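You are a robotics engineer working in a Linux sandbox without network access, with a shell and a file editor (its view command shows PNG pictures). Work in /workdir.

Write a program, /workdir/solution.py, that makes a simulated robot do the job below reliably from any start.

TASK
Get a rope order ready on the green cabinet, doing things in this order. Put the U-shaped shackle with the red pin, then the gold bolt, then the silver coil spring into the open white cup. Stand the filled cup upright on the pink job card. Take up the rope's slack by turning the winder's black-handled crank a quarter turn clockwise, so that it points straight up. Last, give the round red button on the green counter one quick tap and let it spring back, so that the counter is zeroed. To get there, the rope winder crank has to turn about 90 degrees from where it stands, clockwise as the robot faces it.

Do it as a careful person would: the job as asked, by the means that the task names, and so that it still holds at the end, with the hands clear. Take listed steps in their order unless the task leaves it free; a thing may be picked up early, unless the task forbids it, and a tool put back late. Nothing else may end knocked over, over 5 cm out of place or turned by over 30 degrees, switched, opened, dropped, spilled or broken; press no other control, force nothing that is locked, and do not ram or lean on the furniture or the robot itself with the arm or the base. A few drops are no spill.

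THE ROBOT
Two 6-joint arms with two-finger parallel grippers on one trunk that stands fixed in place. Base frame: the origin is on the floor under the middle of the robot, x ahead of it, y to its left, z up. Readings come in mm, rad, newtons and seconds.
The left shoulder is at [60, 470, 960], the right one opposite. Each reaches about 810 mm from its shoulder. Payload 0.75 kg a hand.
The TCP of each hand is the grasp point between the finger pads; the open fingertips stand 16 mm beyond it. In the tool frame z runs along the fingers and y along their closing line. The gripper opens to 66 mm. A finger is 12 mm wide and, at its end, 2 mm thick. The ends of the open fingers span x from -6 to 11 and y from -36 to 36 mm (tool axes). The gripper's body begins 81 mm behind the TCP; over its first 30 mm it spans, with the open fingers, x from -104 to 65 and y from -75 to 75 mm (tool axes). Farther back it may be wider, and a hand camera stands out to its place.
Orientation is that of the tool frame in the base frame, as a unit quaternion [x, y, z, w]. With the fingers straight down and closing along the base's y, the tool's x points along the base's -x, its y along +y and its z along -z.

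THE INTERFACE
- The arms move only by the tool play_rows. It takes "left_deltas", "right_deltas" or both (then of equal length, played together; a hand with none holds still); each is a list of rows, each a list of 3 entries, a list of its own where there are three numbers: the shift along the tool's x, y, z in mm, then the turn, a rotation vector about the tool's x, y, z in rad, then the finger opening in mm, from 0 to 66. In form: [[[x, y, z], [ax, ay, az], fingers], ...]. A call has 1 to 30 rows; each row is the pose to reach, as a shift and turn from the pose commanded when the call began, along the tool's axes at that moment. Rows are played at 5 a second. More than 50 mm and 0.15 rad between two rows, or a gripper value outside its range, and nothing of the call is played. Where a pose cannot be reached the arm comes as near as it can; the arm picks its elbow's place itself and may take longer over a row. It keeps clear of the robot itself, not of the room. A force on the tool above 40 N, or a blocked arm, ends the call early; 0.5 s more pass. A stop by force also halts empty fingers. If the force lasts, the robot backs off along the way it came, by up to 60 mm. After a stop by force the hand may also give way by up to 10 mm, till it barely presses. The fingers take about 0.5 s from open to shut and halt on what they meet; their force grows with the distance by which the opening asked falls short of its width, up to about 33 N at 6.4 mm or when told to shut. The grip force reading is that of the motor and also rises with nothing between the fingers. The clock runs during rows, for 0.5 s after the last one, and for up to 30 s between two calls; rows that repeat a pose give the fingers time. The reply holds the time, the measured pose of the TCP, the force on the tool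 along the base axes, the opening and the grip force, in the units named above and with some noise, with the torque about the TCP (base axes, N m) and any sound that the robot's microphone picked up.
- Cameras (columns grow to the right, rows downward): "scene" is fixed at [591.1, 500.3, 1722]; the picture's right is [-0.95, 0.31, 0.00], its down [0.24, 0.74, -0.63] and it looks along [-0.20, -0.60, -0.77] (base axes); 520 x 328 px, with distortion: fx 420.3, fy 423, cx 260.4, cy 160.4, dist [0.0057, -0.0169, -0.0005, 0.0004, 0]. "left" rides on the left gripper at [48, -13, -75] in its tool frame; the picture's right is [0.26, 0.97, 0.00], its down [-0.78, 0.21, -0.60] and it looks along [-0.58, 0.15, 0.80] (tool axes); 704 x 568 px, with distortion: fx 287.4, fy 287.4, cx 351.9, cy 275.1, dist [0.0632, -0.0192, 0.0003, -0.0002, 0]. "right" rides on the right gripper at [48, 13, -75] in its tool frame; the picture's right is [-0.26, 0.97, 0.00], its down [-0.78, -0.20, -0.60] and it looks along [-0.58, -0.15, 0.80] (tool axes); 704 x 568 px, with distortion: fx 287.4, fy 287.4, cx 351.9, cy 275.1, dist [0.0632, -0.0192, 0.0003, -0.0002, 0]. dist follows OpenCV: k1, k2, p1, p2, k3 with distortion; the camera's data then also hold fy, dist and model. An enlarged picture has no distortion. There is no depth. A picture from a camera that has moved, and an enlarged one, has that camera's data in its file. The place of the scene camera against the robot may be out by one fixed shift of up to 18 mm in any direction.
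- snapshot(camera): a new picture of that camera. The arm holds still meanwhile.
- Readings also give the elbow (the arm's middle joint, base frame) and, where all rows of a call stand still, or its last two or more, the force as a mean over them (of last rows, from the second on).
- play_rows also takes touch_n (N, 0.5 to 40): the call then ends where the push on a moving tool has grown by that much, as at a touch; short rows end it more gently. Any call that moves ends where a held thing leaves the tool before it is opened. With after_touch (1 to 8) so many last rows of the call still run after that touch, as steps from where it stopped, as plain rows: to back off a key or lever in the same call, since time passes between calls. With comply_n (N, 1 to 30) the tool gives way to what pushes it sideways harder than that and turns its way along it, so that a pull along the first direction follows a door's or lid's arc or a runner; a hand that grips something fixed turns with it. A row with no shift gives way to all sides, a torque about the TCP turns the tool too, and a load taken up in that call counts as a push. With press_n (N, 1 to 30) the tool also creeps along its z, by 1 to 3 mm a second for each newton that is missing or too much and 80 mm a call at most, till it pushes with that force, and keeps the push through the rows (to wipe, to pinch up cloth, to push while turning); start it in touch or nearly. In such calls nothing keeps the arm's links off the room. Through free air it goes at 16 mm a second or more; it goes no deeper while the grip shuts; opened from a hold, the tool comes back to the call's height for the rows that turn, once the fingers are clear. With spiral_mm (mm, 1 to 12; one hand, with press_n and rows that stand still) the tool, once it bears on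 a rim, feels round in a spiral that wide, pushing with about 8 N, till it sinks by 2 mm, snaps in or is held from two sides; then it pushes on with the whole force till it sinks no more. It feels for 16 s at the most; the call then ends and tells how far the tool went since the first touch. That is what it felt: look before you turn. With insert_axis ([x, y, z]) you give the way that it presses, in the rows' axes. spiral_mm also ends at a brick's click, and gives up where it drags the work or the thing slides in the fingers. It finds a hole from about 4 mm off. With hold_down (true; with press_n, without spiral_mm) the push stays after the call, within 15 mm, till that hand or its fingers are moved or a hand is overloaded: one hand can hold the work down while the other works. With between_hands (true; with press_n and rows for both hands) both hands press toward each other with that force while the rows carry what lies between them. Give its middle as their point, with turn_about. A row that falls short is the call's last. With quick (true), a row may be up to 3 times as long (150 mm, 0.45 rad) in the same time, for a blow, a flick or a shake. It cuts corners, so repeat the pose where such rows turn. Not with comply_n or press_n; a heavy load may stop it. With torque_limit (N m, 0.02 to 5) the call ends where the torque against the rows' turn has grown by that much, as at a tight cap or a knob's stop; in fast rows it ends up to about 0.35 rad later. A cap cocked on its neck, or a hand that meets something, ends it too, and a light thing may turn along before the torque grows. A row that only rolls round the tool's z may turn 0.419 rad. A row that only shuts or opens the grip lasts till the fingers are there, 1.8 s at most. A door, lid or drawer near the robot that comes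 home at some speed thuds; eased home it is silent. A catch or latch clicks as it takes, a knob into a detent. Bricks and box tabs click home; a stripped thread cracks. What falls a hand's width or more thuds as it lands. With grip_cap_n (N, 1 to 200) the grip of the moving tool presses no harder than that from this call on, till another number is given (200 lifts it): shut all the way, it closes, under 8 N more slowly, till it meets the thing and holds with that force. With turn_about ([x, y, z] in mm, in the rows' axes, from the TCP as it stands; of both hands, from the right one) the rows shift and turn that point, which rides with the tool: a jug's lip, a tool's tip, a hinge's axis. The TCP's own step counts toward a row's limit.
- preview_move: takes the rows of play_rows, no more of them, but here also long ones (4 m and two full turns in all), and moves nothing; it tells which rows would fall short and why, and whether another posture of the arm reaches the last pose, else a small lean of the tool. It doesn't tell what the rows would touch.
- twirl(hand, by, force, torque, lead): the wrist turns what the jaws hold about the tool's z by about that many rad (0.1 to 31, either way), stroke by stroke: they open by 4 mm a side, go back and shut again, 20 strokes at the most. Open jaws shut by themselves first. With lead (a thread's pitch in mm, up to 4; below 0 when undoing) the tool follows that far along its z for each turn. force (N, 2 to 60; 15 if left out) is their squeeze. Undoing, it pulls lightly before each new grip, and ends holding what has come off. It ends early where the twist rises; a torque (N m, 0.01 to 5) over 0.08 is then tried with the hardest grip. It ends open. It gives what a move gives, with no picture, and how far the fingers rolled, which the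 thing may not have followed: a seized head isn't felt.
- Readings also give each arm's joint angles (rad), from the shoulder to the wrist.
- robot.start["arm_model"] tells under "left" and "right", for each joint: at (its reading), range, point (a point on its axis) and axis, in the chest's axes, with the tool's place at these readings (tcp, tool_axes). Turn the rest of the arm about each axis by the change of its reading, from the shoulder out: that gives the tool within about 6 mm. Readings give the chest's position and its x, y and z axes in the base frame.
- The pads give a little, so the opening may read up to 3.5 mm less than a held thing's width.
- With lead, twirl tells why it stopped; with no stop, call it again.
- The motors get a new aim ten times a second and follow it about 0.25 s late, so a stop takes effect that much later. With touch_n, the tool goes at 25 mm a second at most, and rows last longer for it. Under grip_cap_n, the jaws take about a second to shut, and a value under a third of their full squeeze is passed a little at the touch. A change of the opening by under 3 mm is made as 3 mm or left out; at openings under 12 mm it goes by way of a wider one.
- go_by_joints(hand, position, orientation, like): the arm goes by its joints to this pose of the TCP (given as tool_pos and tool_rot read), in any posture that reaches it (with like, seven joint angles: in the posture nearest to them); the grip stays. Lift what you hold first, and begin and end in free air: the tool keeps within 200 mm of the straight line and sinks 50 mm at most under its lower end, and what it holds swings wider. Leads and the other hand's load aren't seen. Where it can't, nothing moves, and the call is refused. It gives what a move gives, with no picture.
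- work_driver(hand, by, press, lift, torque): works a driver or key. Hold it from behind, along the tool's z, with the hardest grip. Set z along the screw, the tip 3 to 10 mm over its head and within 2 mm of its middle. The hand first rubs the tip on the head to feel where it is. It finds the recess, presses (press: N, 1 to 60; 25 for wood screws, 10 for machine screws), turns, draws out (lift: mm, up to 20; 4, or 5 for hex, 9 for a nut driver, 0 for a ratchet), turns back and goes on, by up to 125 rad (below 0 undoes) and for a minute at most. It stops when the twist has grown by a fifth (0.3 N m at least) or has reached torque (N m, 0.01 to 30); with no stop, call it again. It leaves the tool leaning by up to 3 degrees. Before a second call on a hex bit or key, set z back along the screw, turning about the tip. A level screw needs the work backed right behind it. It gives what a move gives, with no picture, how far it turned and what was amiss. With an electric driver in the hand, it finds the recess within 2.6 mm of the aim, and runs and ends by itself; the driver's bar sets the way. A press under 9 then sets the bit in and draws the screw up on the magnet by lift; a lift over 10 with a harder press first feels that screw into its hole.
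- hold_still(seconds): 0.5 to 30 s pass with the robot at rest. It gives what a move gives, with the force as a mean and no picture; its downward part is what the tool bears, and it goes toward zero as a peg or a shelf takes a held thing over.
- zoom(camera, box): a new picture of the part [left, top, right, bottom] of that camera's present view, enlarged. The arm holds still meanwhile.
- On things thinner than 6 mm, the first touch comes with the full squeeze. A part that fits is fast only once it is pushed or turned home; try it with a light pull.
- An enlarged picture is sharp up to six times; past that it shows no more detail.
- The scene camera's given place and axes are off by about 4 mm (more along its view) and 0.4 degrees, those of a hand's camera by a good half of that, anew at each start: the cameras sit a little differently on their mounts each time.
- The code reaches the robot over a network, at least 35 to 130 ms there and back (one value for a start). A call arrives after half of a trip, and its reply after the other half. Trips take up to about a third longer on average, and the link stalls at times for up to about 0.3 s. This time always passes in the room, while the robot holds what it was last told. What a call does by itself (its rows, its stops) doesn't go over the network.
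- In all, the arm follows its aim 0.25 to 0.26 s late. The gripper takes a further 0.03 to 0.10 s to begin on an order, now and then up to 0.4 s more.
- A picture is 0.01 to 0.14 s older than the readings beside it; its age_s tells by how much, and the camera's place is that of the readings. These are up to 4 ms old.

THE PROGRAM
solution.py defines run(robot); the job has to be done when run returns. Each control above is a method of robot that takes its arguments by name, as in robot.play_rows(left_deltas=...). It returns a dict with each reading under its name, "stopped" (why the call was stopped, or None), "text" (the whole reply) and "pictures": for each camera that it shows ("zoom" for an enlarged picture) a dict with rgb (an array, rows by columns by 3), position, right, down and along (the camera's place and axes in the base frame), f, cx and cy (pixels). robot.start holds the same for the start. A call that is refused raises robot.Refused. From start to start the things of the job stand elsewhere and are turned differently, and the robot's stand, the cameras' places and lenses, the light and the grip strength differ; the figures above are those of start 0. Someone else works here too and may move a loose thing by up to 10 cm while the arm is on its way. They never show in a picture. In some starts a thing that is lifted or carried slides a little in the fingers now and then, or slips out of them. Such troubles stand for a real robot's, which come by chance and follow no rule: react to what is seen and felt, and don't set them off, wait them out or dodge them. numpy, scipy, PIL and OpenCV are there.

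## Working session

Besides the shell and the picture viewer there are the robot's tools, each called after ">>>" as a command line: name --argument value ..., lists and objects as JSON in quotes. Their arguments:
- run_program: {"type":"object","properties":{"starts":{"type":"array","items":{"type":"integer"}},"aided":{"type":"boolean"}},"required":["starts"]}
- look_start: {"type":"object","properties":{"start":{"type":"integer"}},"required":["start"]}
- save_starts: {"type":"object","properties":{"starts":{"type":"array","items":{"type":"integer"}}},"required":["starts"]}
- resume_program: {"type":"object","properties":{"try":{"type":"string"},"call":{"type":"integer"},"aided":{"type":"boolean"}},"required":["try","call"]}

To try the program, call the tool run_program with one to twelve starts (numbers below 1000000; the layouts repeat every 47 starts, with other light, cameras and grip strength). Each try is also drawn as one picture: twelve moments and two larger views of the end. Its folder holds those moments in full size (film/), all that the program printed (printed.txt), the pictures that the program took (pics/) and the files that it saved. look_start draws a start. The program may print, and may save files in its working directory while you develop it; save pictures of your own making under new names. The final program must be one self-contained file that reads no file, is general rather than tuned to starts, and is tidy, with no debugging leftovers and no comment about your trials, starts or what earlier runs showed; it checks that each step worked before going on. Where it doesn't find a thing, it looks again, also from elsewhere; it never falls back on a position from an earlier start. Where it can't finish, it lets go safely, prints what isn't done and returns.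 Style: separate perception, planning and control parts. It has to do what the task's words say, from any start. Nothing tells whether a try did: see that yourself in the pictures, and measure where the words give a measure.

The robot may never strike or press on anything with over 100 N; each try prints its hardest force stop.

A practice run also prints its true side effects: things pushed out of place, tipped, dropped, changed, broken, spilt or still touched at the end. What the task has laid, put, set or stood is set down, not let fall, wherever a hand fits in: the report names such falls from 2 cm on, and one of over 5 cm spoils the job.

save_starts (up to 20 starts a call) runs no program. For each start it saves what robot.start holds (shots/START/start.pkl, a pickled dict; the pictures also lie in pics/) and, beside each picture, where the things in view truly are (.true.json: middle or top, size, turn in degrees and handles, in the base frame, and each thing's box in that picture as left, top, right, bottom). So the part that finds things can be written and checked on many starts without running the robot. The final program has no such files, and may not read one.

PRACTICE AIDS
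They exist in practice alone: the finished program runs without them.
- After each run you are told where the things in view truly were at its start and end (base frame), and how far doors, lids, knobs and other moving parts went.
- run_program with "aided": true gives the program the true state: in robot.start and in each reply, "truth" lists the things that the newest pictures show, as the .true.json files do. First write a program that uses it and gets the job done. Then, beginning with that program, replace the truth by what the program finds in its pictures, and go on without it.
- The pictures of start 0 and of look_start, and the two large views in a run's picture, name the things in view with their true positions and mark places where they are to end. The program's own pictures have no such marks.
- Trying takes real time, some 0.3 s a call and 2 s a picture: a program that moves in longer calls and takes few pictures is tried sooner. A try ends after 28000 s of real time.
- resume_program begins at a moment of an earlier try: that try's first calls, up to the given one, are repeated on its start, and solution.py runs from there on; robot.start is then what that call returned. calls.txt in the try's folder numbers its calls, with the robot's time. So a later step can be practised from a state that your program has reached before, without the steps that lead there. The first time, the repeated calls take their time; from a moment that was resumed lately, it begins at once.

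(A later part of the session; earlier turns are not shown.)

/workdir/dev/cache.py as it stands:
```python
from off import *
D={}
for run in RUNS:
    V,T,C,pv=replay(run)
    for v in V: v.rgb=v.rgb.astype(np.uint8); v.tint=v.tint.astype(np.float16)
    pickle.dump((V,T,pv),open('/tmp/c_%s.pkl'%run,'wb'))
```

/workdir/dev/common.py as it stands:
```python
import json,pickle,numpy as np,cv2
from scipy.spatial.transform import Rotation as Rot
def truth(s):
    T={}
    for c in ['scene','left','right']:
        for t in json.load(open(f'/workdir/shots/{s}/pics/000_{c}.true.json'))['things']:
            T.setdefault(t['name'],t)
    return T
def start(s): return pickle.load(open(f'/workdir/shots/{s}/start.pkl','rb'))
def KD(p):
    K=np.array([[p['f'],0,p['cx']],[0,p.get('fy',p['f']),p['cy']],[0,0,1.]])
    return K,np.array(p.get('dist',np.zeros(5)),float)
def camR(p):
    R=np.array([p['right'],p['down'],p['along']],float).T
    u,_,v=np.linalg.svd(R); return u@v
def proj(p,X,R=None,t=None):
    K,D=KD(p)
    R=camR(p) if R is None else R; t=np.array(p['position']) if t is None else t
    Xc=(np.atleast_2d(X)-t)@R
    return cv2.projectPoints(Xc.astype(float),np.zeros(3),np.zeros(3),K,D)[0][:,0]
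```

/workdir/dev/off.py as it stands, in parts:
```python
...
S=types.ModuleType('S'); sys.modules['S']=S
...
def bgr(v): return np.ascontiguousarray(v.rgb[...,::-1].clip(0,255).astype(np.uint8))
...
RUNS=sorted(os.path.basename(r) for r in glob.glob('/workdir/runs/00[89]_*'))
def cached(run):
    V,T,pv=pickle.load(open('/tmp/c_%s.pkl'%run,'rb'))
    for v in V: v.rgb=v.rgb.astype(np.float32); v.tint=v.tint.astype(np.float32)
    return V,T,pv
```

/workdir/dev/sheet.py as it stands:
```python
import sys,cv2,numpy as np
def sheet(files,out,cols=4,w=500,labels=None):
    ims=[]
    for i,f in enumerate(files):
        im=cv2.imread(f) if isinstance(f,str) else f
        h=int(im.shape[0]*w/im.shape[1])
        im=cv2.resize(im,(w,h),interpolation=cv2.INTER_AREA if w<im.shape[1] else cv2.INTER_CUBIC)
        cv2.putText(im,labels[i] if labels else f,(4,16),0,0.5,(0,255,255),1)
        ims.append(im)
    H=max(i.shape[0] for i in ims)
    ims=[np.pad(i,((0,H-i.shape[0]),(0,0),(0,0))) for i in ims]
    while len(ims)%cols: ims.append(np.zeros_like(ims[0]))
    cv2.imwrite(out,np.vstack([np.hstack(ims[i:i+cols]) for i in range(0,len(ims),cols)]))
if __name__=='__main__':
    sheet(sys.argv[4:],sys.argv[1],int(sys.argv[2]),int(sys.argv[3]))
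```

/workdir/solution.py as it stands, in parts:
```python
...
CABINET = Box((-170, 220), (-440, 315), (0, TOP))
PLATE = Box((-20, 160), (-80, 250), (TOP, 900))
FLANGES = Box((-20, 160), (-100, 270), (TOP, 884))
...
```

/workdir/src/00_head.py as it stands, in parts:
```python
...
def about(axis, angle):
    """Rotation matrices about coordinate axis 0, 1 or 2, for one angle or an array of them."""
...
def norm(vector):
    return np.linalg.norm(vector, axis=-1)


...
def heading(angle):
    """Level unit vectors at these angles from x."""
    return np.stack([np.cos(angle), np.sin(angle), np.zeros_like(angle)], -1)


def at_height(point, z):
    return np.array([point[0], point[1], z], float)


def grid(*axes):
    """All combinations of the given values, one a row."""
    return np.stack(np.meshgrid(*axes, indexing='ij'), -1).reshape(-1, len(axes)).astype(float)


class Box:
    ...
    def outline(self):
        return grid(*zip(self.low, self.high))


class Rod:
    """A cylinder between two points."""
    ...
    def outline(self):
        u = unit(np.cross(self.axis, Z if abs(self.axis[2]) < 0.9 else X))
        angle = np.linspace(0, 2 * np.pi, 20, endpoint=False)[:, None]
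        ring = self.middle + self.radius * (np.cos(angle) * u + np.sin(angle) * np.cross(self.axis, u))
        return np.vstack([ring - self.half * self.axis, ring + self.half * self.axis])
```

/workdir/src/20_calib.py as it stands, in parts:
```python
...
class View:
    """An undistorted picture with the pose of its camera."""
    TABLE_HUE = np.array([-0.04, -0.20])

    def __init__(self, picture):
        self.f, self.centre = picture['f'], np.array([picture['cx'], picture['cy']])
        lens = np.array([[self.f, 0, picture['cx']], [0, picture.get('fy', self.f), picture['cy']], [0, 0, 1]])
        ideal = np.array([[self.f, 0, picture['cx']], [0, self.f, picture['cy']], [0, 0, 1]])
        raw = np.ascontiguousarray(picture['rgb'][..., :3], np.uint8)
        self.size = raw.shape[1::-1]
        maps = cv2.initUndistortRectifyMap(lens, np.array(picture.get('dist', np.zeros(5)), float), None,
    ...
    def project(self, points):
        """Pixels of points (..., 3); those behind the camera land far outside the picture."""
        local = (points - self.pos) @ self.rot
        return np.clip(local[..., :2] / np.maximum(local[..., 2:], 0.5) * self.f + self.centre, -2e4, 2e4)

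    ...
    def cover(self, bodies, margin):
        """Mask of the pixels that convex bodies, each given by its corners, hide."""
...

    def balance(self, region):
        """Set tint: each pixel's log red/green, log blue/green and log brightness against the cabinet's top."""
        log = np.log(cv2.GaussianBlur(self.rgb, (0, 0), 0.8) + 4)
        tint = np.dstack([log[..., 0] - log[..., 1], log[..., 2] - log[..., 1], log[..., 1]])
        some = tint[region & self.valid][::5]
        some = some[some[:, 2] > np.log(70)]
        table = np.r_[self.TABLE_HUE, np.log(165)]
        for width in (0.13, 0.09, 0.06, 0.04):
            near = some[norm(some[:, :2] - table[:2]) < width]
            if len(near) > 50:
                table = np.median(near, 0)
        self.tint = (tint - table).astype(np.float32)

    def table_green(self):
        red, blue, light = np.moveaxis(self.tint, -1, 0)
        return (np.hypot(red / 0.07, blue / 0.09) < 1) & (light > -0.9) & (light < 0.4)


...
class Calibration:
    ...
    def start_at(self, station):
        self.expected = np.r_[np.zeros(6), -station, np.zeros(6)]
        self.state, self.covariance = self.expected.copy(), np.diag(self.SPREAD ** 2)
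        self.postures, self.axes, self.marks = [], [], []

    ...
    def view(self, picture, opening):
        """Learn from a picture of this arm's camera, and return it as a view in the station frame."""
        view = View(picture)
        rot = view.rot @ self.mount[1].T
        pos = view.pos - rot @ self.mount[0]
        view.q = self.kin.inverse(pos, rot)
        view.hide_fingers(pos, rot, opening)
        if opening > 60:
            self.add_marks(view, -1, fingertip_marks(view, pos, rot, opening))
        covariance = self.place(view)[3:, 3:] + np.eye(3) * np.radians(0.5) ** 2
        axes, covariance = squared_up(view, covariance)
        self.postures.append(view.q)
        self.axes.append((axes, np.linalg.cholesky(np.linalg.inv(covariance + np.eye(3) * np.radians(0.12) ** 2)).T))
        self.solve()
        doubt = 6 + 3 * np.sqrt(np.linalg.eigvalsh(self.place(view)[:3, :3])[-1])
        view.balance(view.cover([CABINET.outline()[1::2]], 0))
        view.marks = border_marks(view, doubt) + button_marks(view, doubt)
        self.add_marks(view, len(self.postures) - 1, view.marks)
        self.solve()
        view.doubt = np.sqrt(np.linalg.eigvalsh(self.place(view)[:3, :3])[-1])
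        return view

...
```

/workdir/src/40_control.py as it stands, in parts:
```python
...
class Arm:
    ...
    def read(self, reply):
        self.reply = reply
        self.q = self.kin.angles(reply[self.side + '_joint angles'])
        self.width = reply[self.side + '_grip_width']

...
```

View /workdir/view/a.png

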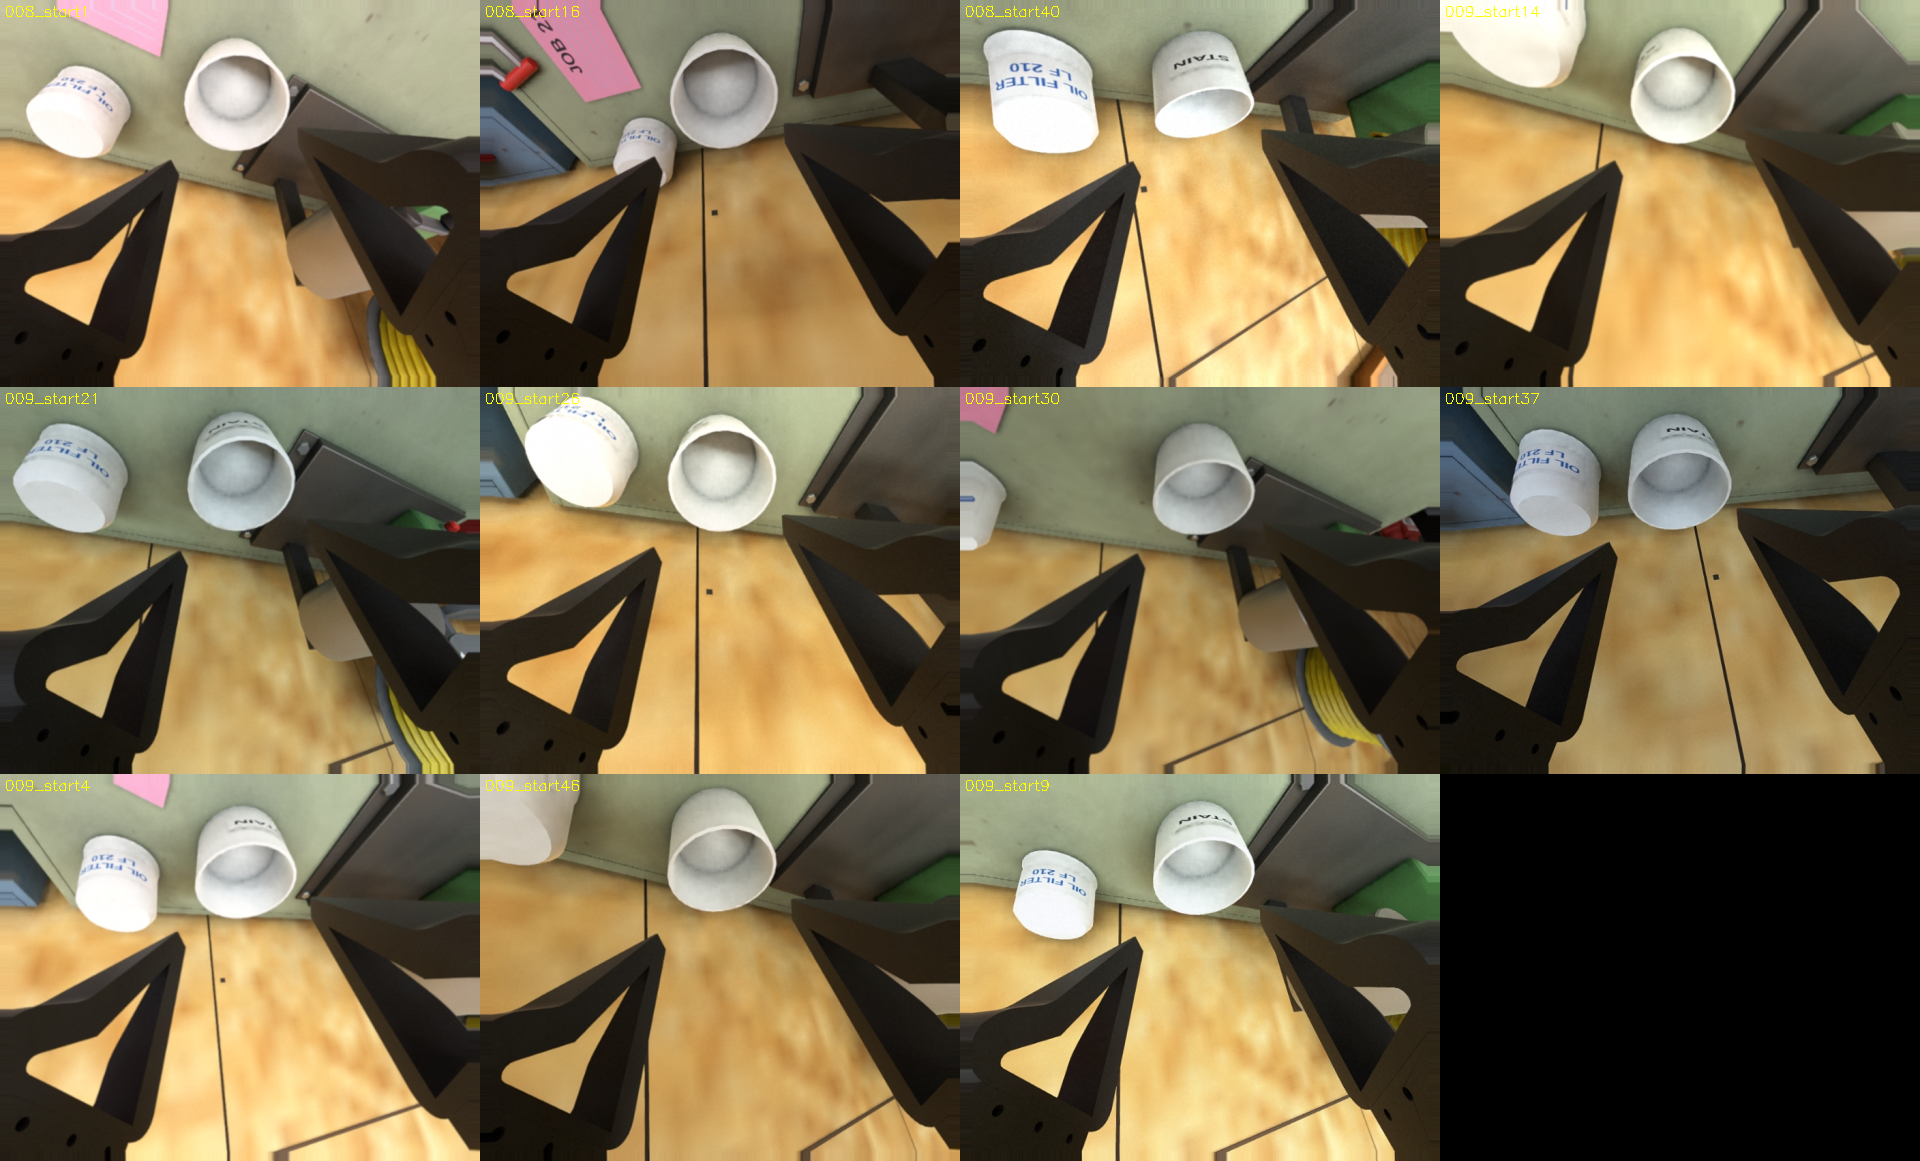

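```bash
cd /workdir/dev; python3 - <<'E'
from off import *
for s in (0,1,4):
    T=truth(s)
    for n in ('stain cup','oil filter','shackle','hex bolt','coil spring','index card'):
        if n in T: print(s,{k:v for k,v in T[n].items() if k not in('box',)})
E
cat > t13.py <<'E'
from off import *
out=[];lab=[]
a=np.linspace(0,2*np.pi,36,endpoint=False)
for run in RUNS[:9]:
    V,T,pv=cached(run)
    v=[v for v in V if v.h=='right'][7]; c=T['stain cup'][0]
    u=v.project(c); k=3.2; M=np.array([[k,0,300-k*u[0]],[0,k,300-k*u[1]]])
    im=cv2.warpAffine(bgr(v),M,(600,600),flags=cv2.INTER_CUBIC)
    for r,z,col in ((52,940,(0,0,255)),(45,880,(255,0,0)),(42,885,(0,200,0))):
        for p in v.project(S.at_height(c,z)+r*S.heading(a)): cv2.circle(im,tuple((M@np.r_[p,1]).astype(int)),2,col,-1)
    out.append(im); lab.append(run)
sheet(out,'../view/a.png',3,600,lab)
E
python3 t13.py
```

```text
0 {'name': 'stain cup', 'centre': [682.0, -168.0, 910.0], 'size': [110.0, 105.0, 60.0], 'yaw': 93.0, 'tilt': 0, 'foot_top_z': [880.0, 940.0]}
0 {'name': 'shackle', 'centre': [440.0, -313.0, 885.0], 'size': [61.0, 52.0, 12.0], 'yaw': -47.0, 'tilt': 1, 'foot_top_z': [879.0, 892.0]}
0 {'name': 'hex bolt', 'centre': [448.0, -235.0, 891.0], 'size': [63.0, 19.0, 22.0], 'yaw': -24.0, 'tilt': 0, 'foot_top_z': [880.0, 902.0]}
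0 {'name': 'coil spring', 'centre': [498.0, -103.0, 889.0], 'size': [56.0, 21.0, 21.0], 'yaw': 3.0, 'tilt': 22, 'foot_top_z': [876.0, 903.0]}
0 {'name': 'index card', 'centre': [595.0, -354.0, 881.0], 'size': [127.0, 76.0, 2.0], 'yaw': -91.0, 'tilt': 0, 'foot_top_z': [880.0, 882.0]}
1 {'name': 'stain cup', 'centre': [492.0, -99.0, 910.0], 'size': [110.0, 105.0, 60.0], 'yaw': 55.0, 'tilt': 0, 'foot_top_z': [880.0, 940.0]}
1 {'name': 'shackle', 'centre': [331.0, -324.0, 885.0], 'size': [61.0, 52.0, 12.0], 'yaw': 169.0, 'tilt': 1, 'foot_top_z': [879.0, 892.0]}
1 {'name': 'hex bolt', 'centre': [347.0, -224.0, 891.0], 'size': [63.0, 19.0, 22.0], 'yaw': -38.0, 'tilt': 0, 'foot_top_z': [880.0, 902.0]}
1 {'name': 'coil spring', 'centre': [330.0, -84.0, 889.0], 'size': [56.0, 21.0, 21.0], 'yaw': -35.0, 'tilt': 22, 'foot_top_z': [876.0, 903.0]}
1 {'name': 'index card', 'centre': [460.0, -250.0, 881.0], 'size': [127.0, 76.0, 2.0], 'yaw': 90.0, 'tilt': 0, 'foot_top_z': [880.0, 882.0]}
4 {'name': 'stain cup', 'centre': [659.0, -158.0, 910.0], 'size': [110.0, 105.0, 60.0], 'yaw': -95.0, 'tilt': 0, 'foot_top_z': [880.0, 940.0]}
4 {'name': 'shackle', 'centre': [431.0, -334.0, 885.0], 'size': [61.0, 52.0, 12.0], 'yaw': -110.0, 'tilt': 1, 'foot_top_z': [879.0, 892.0]}
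4 {'name': 'hex bolt', 'centre': [500.0, -190.0, 891.0], 'size': [63.0, 19.0, 22.0], 'yaw': -146.0, 'tilt': 0, 'foot_top_z': [880.0, 902.0]}
4 {'name': 'coil spring', 'centre': [471.0, 57.0, 889.0], 'size': [56.0, 21.0, 21.0], 'yaw': -92.0, 'tilt': 22, 'foot_top_z': [876.0, 903.0]}
4 {'name': 'index card', 'centre': [570.0, -290.0, 881.0], 'size': [127.0, 76.0, 2.0], 'yaw': -108.0, 'tilt': 0, 'foot_top_z': [880.0, 882.0]}
```

View /workdir/view/a.png

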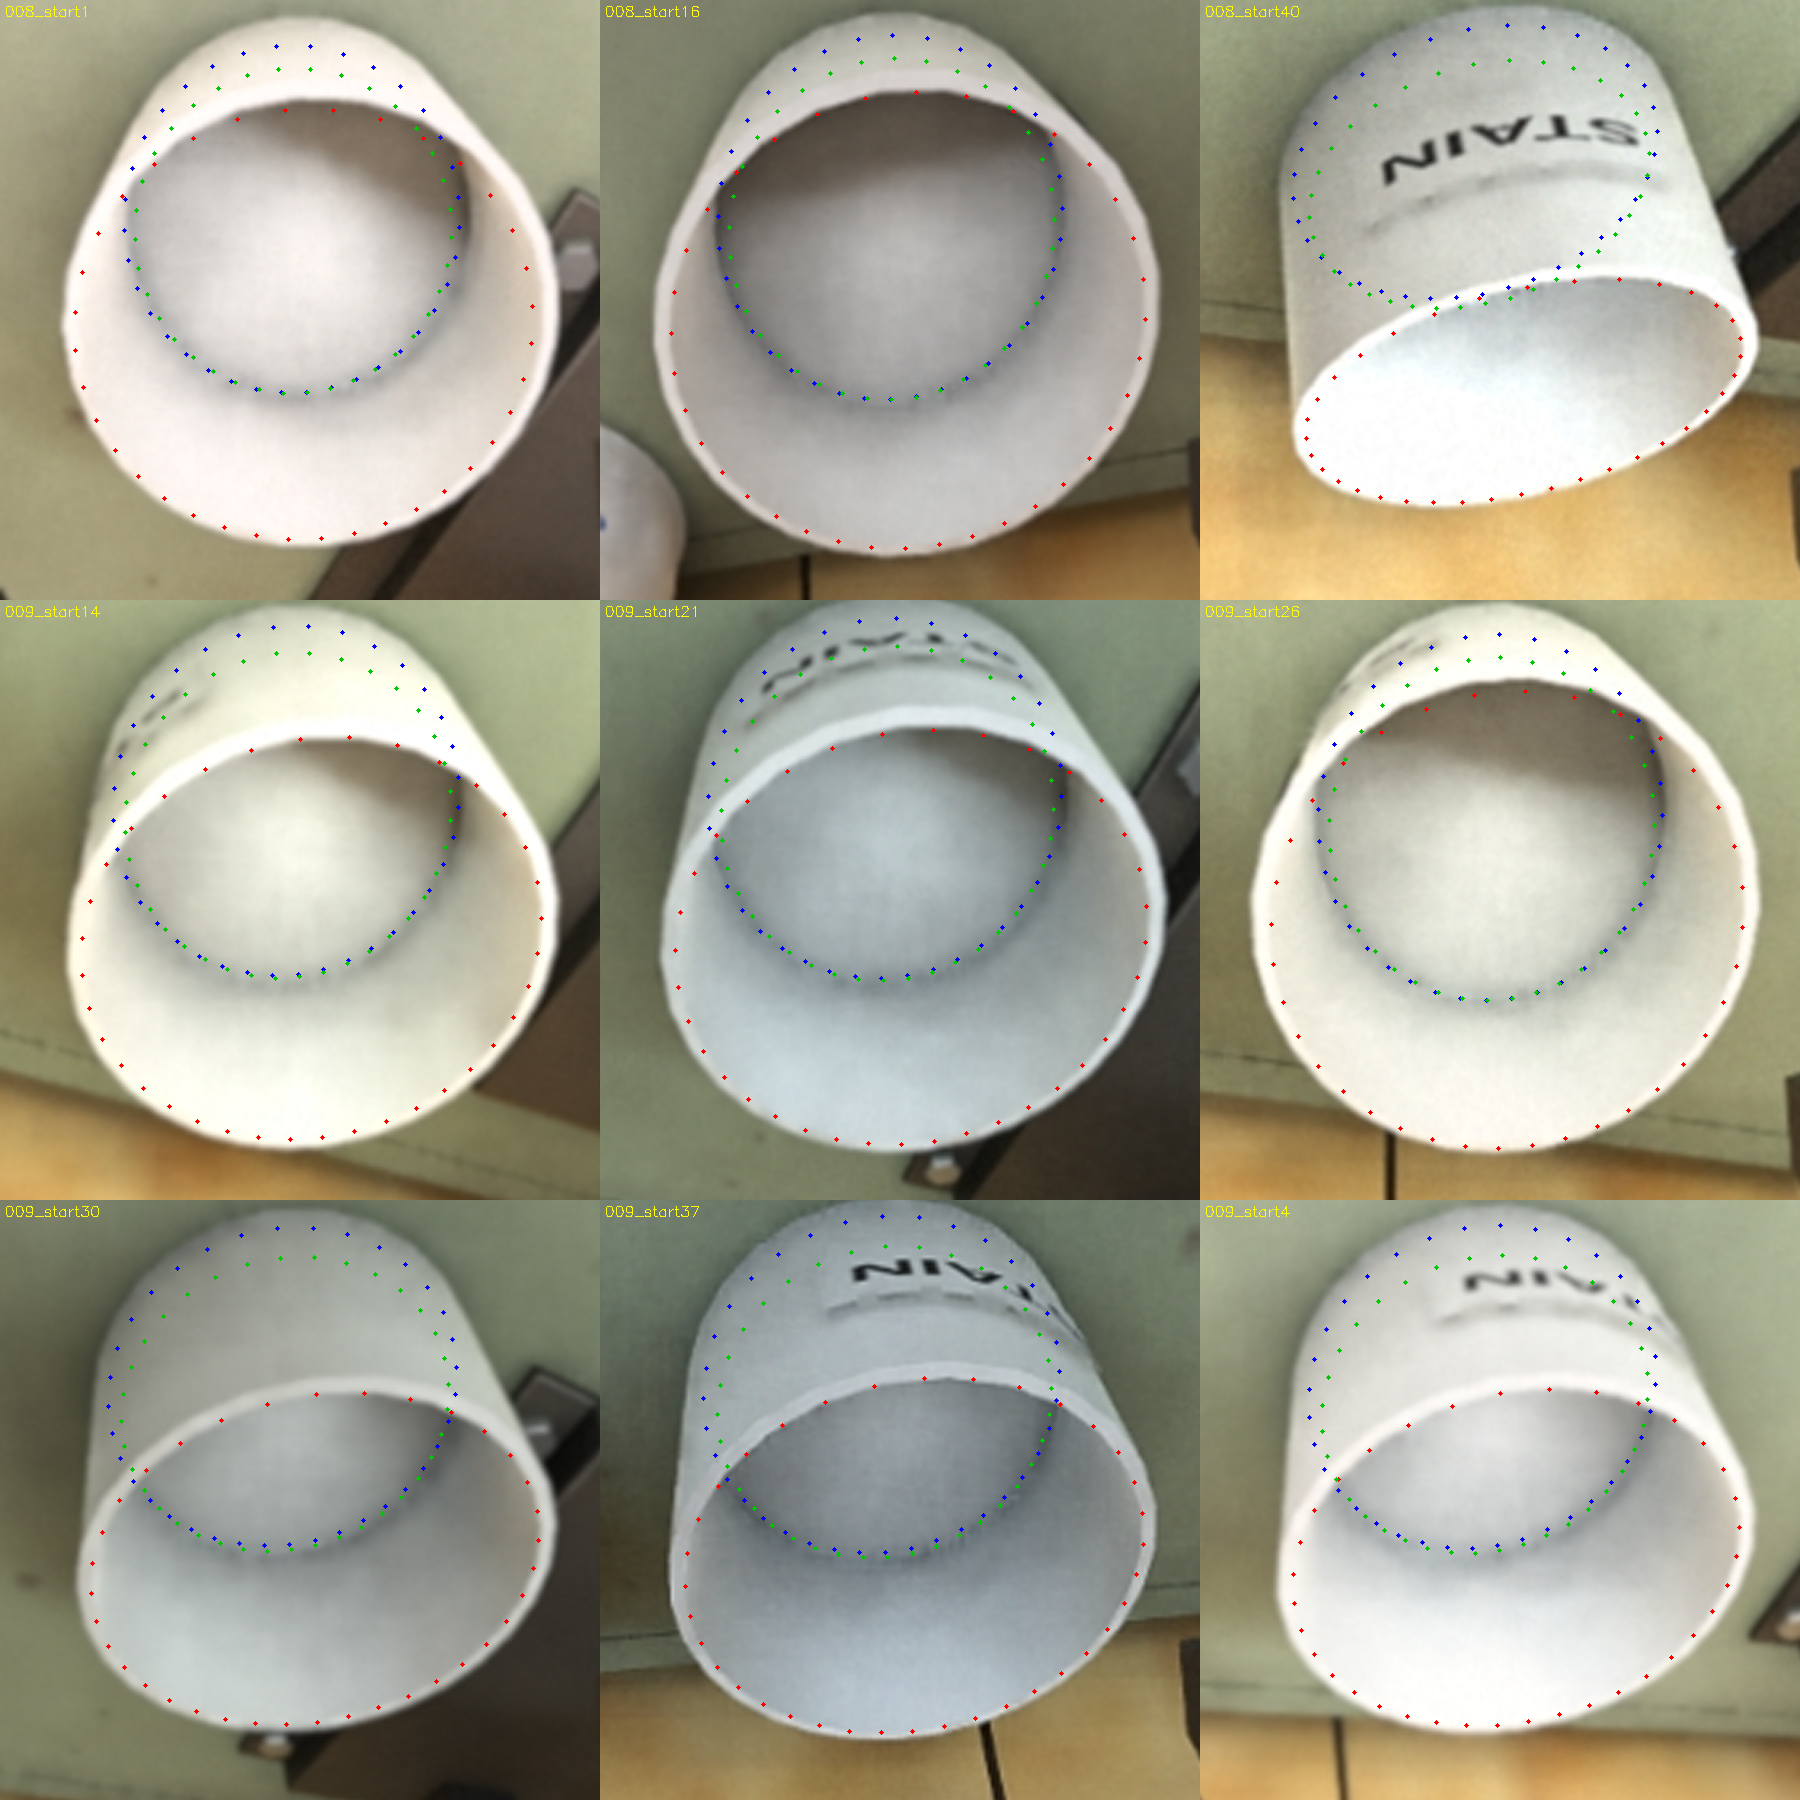

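```bash
cd /workdir/dev; python3 - <<'E'
from off import *
from collections import Counter
c=Counter()
for s in range(47): c.update(truth(s).keys())
print(c)
for s in range(47):
    T=truth(s); pv=np.array(T['rope winder crank']['pivot'])*[1,1,0]
    if 'oil filter' in T: print(s,np.array(T['oil filter']['centre'])-pv,T['oil filter']['size'],end=' | ')
print()
a=np.linspace(0,2*np.pi,36,endpoint=False)
for run in RUNS:
    V,T,pv=cached(run)
    v=[v for v in V if v.h=='right'][7]; c=T['stain cup'][0]
    m=v.cover([np.vstack([S.at_height(c,940)+52*S.heading(a),S.at_height(c,880)+47*S.heading(a)])],0)&v.valid
    g=v.table_green()&v.valid
    print(run,'cup',*[np.percentile(v.tint[m][:,k],[3,50,97]) for k in range(3)],'table',*[np.percentile(v.tint[g][:,k],[3,97]) for k in range(3)],np.median(v.rgb[g],0))
E
cat > t14.py <<'E'
from off import *
out=[];lab=[]
for run in sys.argv[2:]:
    V,T,pv=cached(run)
    R=[v for v in V if v.h=='right']
    for i in eval(sys.argv[1]):
        v=R[i]; out.append(bgr(v)); lab.append(v.name)
sheet(out,'../view/a.png',4,480,lab)
E
python3 t14.py "range(4)" 008_start1 008_start40 009_start14 009_start30
```

```text
Counter({'shackle': 47, 'stain cup': 47, 'hex bolt': 47, 'coil spring': 47, 'index card': 47, 'rope winder crank': 47, 'rope reel': 45, 'counter reset button': 40, 'stock drivers drawer': 34, 'stock spares drawer': 33, 'stock pliers drawer': 25, 'new oil filter': 17, 'screwdriver': 16, 'organizer m4 drawer': 12, 'carburetor': 11, 'shop towel': 9, 'hex nut': 8, 'nut bin': 6, 'organizer m5 drawer': 6, 'organizer 5/16 drawer': 4, 'bolt bin': 3, 'flat washer': 3, 'organizer m6 drawer': 3, 'squeeze bottle': 2, 'oil bottle': 1, 'stock bits drawer': 1})

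008_start1 cup [0.01 0.03 0.12] [0.02 0.15 0.16] [-0.53  0.17  0.3 ] table [-0.01  0.04] [-0.06  0.02] [-0.24  0.06] [182. 181. 150.]
008_start16 cup [0.01 0.03 0.12] [0.05 0.17 0.19] [-0.57  0.2   0.42] table [-0.02  0.04] [-0.06  0.03] [-0.58  0.08] [128. 130. 107.]
008_start40 cup [0.01 0.04 0.07] [0.1  0.16 0.2 ] [-0.07  0.27  0.45] table [-0.02  0.04] [-0.05  0.07] [-0.7   0.14] [152. 158. 129.]
009_start14 cup [-0.05 -0.03  0.04] [-0.07  0.04  0.1 ] [0.13 0.72 0.87] table [-0.04  0.05] [-0.06  0.02] [-0.49  0.27] [94. 90. 79.]
009_start21 cup [0.02 0.04 0.09] [0.09 0.17 0.18] [-0.36  0.2   0.43] table [-0.03  0.04] [-0.06  0.03] [-0.46  0.08] [126. 139. 116.]
009_start26 cup [0.01 0.04 0.12] [0.03 0.16 0.19] [-0.56  0.17  0.32] table [-0.01  0.04] [-0.06  0.03] [-0.32  0.09] [173. 179. 143.]
009_start30 cup [0.01 0.03 0.06] [0.12 0.18 0.2 ] [-0.15  0.2   0.44] table [-0.02  0.05] [-0.05  0.03] [-0.32  0.14] [126. 131. 103.]
009_start37 cup [0.01 0.03 0.06] [0.14 0.17 0.19] [-0.15  0.2   0.43] table [-0.03  0.05] [-0.06  0.03] [-0.46  0.08] [111. 122. 104.]
009_start4 cup [0.01 0.03 0.06] [0.12 0.16 0.18] [-0.09  0.2   0.36] table [-0.02  0.04] [-0.05  0.03] [-0.35  0.1 ] [168. 174. 145.]
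009_start46 cup [-0.04 -0.03  0.02] [-0.05  0.02  0.05] [-0.37  0.04  0.25] table [-0.04  0.04] [-0.06  0.05] [-0.88  0.24] [172. 168. 153.]
009_start9 cup [0.   0.02 0.05] [0.11 0.17 0.21] [-0.08  0.22  0.37] table [-0.04  0.03] [-0.06  0.06] [-0.75  0.08] [156. 166. 135.]
```

View /workdir/view/a.png

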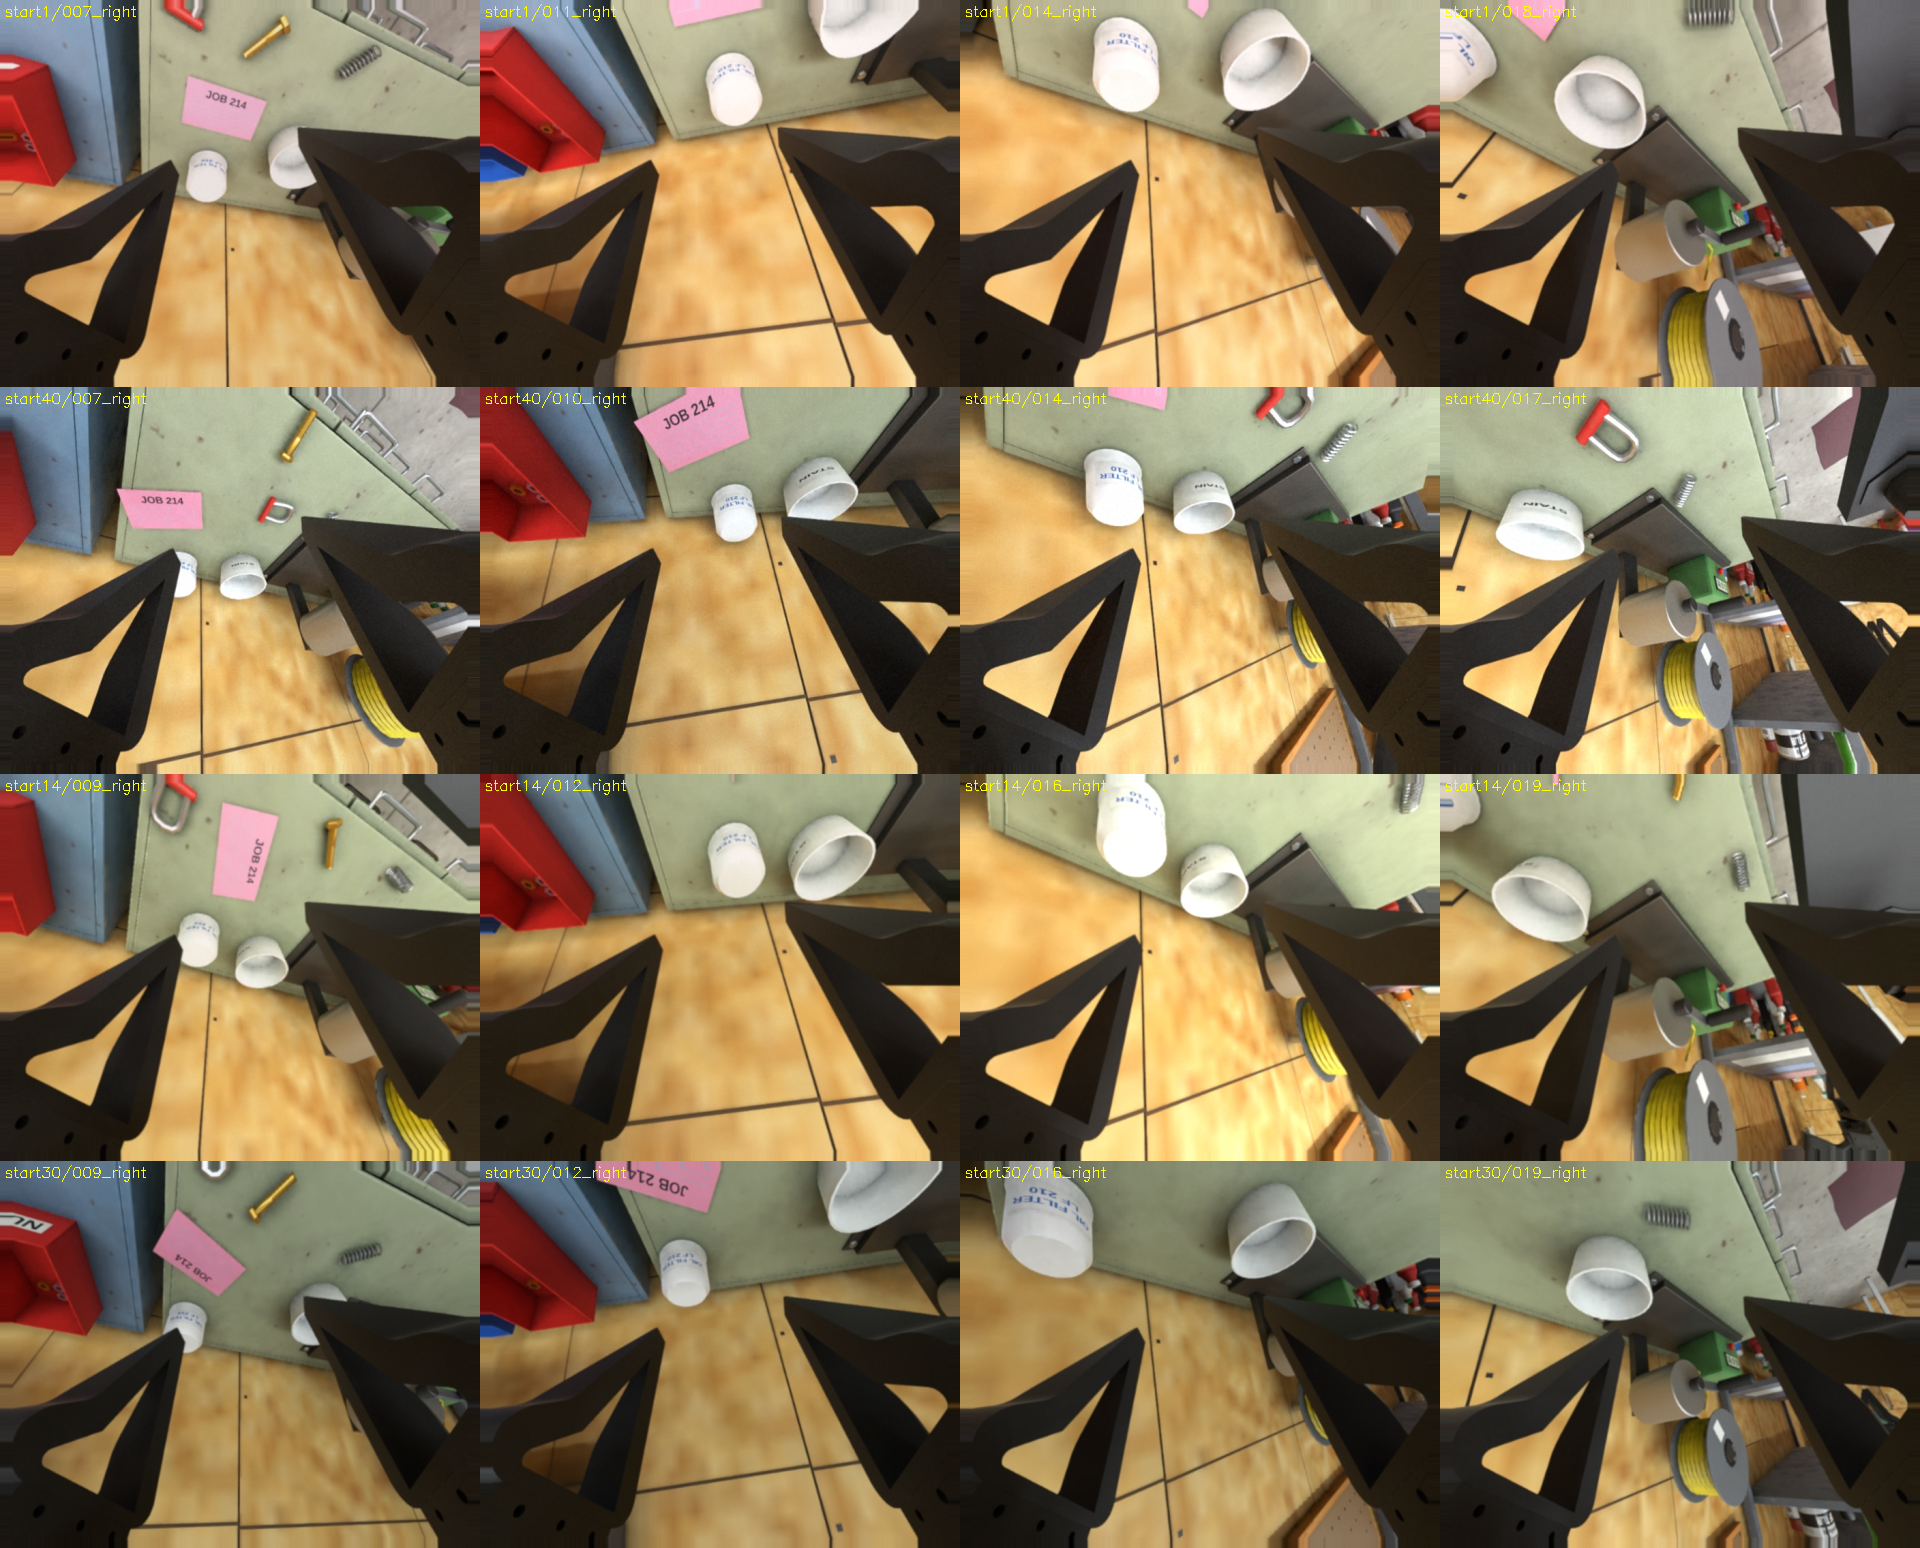

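```bash
cd /workdir/dev; python3 - <<'E'
from off import *
a=np.linspace(0,2*np.pi,36,endpoint=False)
for run in RUNS:
    V,T,pv=cached(run)
    s=''
    for v in V:
        if v.h!='right': continue
        log=np.log(cv2.GaussianBlur(v.rgb,(0,0),0.8)+4); t=np.dstack([log[...,0]-log[...,1],log[...,2]-log[...,1],log[...,1]])
        hide=[x.outline() for x in S.WINDER+[S.PLATE,S.FLANGES]]+[S.Rod(S.at_height(T[n][0],880),S.at_height(T[n][0],h),r).outline() for n,h,r in(('stain cup',945,60),('index card',882,75),('new oil filter',960,45)) if n in T]
        m=v.cover([S.CABINET.outline()[1::2]],0)&~v.cover(hide,4)&v.valid
        md=np.median(t[m],0); s+=' %.2f,%.2f,%3d'%(md[0],md[1],np.exp(md[2]))
    print(run[9:],s)
E
```

```text
1  0.01,-0.18,177 0.03,-0.22,168 0.02,-0.20,177 0.00,-0.18,180 0.02,-0.19,177 0.01,-0.19,188 0.01,-0.19,190 0.00,-0.18,184 0.01,-0.18,178
16  -0.01,-0.18,149 0.00,-0.18,137 -0.01,-0.19,136 -0.01,-0.19,142 0.00,-0.20,121 -0.01,-0.19,148 -0.01,-0.18,136 -0.00,-0.20,134 -0.01,-0.18,140
40  -0.04,-0.17,192 -0.04,-0.18,174 -0.04,-0.17,195 -0.04,-0.17,192 -0.04,-0.17,167 -0.03,-0.18,181 -0.04,-0.18,166 -0.04,-0.20,168 -0.04,-0.17,186
14  -0.03,-0.23,177 -0.03,-0.24,170 -0.03,-0.23,216 -0.03,-0.23,183 -0.02,-0.23,205 -0.03,-0.24,184 -0.03,-0.25,159 -0.03,-0.26,172 -0.03,-0.23,184
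21  -0.09,-0.15,145 -0.07,-0.20,137 -0.08,-0.18,140 -0.09,-0.16,150 -0.09,-0.16,149 -0.09,-0.17,154 -0.09,-0.18,128 -0.09,-0.17,143 -0.08,-0.15,153
26  -0.03,-0.22,211 -0.02,-0.24,206 -0.04,-0.22,221 -0.03,-0.22,210 -0.03,-0.23,228 -0.03,-0.22,202 -0.03,-0.22,193 -0.03,-0.23,186 -0.03,-0.22,208
30  -0.05,-0.20,139 -0.02,-0.25,125 -0.04,-0.23,135 -0.05,-0.21,153 -0.04,-0.21,152 -0.05,-0.20,140 -0.04,-0.22,132 -0.05,-0.22,135 -0.05,-0.19,149
37  -0.09,-0.13,152 -0.08,-0.17,142 -0.09,-0.14,155 -0.09,-0.14,147 -0.09,-0.14,144 -0.09,-0.13,147 -0.09,-0.14,142 -0.08,-0.17,127 -0.09,-0.13,162
4  -0.04,-0.16,217 -0.02,-0.18,172 -0.04,-0.17,185 -0.04,-0.17,186 -0.04,-0.17,199 -0.04,-0.16,190 -0.03,-0.17,197 -0.03,-0.18,178 -0.04,-0.16,215
46  -0.02,-0.22,158 -0.02,-0.24,153 -0.03,-0.22,154 -0.03,-0.23,153 -0.02,-0.23,152 -0.02,-0.22,172 -0.02,-0.24,143 0.02,-0.30,120 -0.02,-0.21,172
9  -0.07,-0.18,206 -0.06,-0.20,194 -0.07,-0.19,197 -0.07,-0.19,204 -0.06,-0.19,217 -0.07,-0.19,193 -0.06,-0.20,168 -0.06,-0.20,172 -0.07,-0.18,216
```

```bash
cd /workdir; python3 - <<'E'
import re
p='src/20_calib.py'; s=open(p).read()
old=s[s.index("    def balance(self, region):"):s.index("    def table_green(self):")]
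new='''    def balance(self, region, usual=None):
        """Set tint: each pixel's log red/green, log blue/green and log brightness against the cabinet's top.

        The top's own three values are sought in a region, near the usual ones if there are any, and returned.
        """
        log = np.log(cv2.GaussianBlur(self.rgb, (0, 0), 0.8) + 4)
        tint = np.dstack([log[..., 0] - log[..., 1], log[..., 2] - log[..., 1], log[..., 1]])
        some = tint[region & self.valid][::5]
        some = some[some[:, 2] > np.log(70)]
        table = self.TOP_TINT if usual is None else usual
        for width in (0.11, 0.08, 0.06, 0.04) if usual is None else (0.05, 0.04):
            near = some[norm(some[:, :2] - table[:2]) < width]
            if len(near) > 300:
                table = np.median(near, 0)
        self.tint = (tint - table).astype(np.float32)
        return table

'''
s=s.replace(old,new).replace("    TABLE_HUE = np.array([-0.04, -0.20])","    TOP_TINT = np.array([-0.04, -0.20, np.log(165)])")
s=s.replace("        view.balance(view.cover([CABINET.outline()[1::2]], 0))\n","""        top = view.cover([CABINET.outline()[1::2]], 0) & ~view.cover([PLATE.outline(), FLANGES.outline()], 3)
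        self.tops.append(view.balance(top, np.median(self.tops, 0) if len(self.tops) > 2 else None))
""").replace("        self.postures, self.axes, self.marks = [], [], []","        self.postures, self.axes, self.marks, self.tops = [], [], [], []")
open(p,'w').write(s)
E
cd dev; sed -i 's/for run in RUNS:/for run in RUNS:/' cache.py; python3 cache.py; python3 - <<'E'
from off import *
H={}
for run in RUNS:
    V,T,pv=cached(run)
    if 'new oil filter' in T: print(run,T['new oil filter'])
    for v in V:
        if v.h!='right': continue
        def rod(n,h,r,z,off=0,turn=0):
            c,y=T[n]; d=S.heading(np.radians(y)); c=S.at_height(c,z)+off*d; d=S.heading(np.radians(y+turn)); return S.Rod(c-h*d,c+h*d,r).outline()
        c,y=T['index card']; R=S.about(2,np.radians(y))
        for n,o in (('pin',rod('shackle',22,3,886,-24.5,90)),('bolt',rod('hex bolt',26,3,888)),('spring',rod('coil spring',22,8,890)),('card',S.grid((-58,58),(-33,33),[0])@R.T+c),
            ('plate',S.grid((-15,155),(-75,-20),[900]))):
            m=v.cover([o],0)&v.valid
            if m.sum()>40: H.setdefault(n,[]).append([np.percentile(v.tint[m][:,k],[10,50,90]) for k in range(3)])
for n,h in H.items():
    h=np.array(h); print(n,len(h))
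    for k in range(3): print('   ','rbl'[k],*[np.percentile(h[:,k,j],[3,50,97]) for j in range(3)])
E
python3 - <<'E'
from off import *
out=[];lab=[]
for run in RUNS[:8]:
    V,T,pv=cached(run)
    R=[v for v in V if v.h=='right']
    for i in (0,3,6):
        v=R[i]; u=v.project(T['coil spring'][0]); k=220/(110*v.f/S.norm(T['coil spring'][0]-v.pos)); M=np.array([[k,0,110-k*u[0]],[0,k,110-k*u[1]]])
        w=lambda im: cv2.warpAffine(im,M,(220,220))
        out.append(w(bgr(v))); lab.append(run[9:])
        out.append(w(cv2.cvtColor((v.tint[...,1]*600+100).clip(0,255).astype(np.uint8),cv2.COLOR_GRAY2BGR))); lab.append('b')
        out.append(w(cv2.cvtColor((v.tint[...,0]*600+100).clip(0,255).astype(np.uint8),cv2.COLOR_GRAY2BGR))); lab.append('r')
sheet(out,'../view/a.png',9,200,lab)
E
```

```text
008_start1 (array([ 110., -310.,  917.]), -90.0)
008_start16 (array([ 186., -310.,  918.]), -90.0)
008_start40 (array([ 179., -310.,  918.]), -90.0)
009_start14 (array([ 103., -310.,  917.]), -90.0)
009_start21 (array([  96., -310.,  917.]), -90.0)
009_start26 (array([ 130., -359.,  917.]), -90.0)
009_start30 (array([ 130., -388.,  917.]), -90.0)
009_start37 (array([ 130., -394.,  918.]), -90.0)
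009_start4 (array([ 130., -351.,  917.]), -90.0)
009_start46 (array([ 130., -344.,  917.]), -90.0)
009_start9 (array([ 182., -310.,  918.]), -90.0)
pin 41
    r [0.52 0.86 1.09] [0.83 1.06 1.21] [1.06 1.22 1.44]
    b [-0.07 -0.01  0.04] [-0.01  0.07  0.12] [0.03 0.13 0.17]
    l [-1.53 -1.01 -0.83] [-1.07 -0.79 -0.57] [-0.85 -0.53 -0.38]
bolt 40
    r [0.04 0.15 0.29] [0.15 0.25 0.37] [0.23 0.33 0.41]
    b [-0.98 -0.81 -0.6 ] [-0.9 -0.6 -0.3] [-0.64 -0.38 -0.04]
    l [-0.73 -0.43 -0.29] [-0.58 -0.19  0.17] [-0.47  0.18  0.4 ]
spring 44
    r [-0.03 -0.01  0.01] [-0.    0.01  0.04] [0.02 0.05 0.13]
    b [-0.03  0.03  0.07] [0.04 0.12 0.17] [0.11 0.19 0.21]
    l [-0.94 -0.7  -0.52] [-0.61 -0.42 -0.29] [-0.33 -0.14  0.21]
card 68
    r [0.17 0.34 0.44] [0.21 0.41 0.49] [0.26 0.44 0.51]
    b [0.22 0.33 0.38] [0.3  0.34 0.38] [0.31 0.34 0.39]
    l [-0.24 -0.11  0.02] [-0.13 -0.04  0.06] [-0.1  -0.01  0.1 ]
plate 80
    r [0.02 0.11 0.21] [0.05 0.14 0.23] [0.11 0.2  0.24]
    b [-0.15 -0.07  0.05] [-0.1   0.04  0.16] [-0.06  0.07  0.2 ]
    l [-1.22 -1.1  -0.8 ] [-1.13 -0.92  0.06] [-1.   -0.8   0.31]
```

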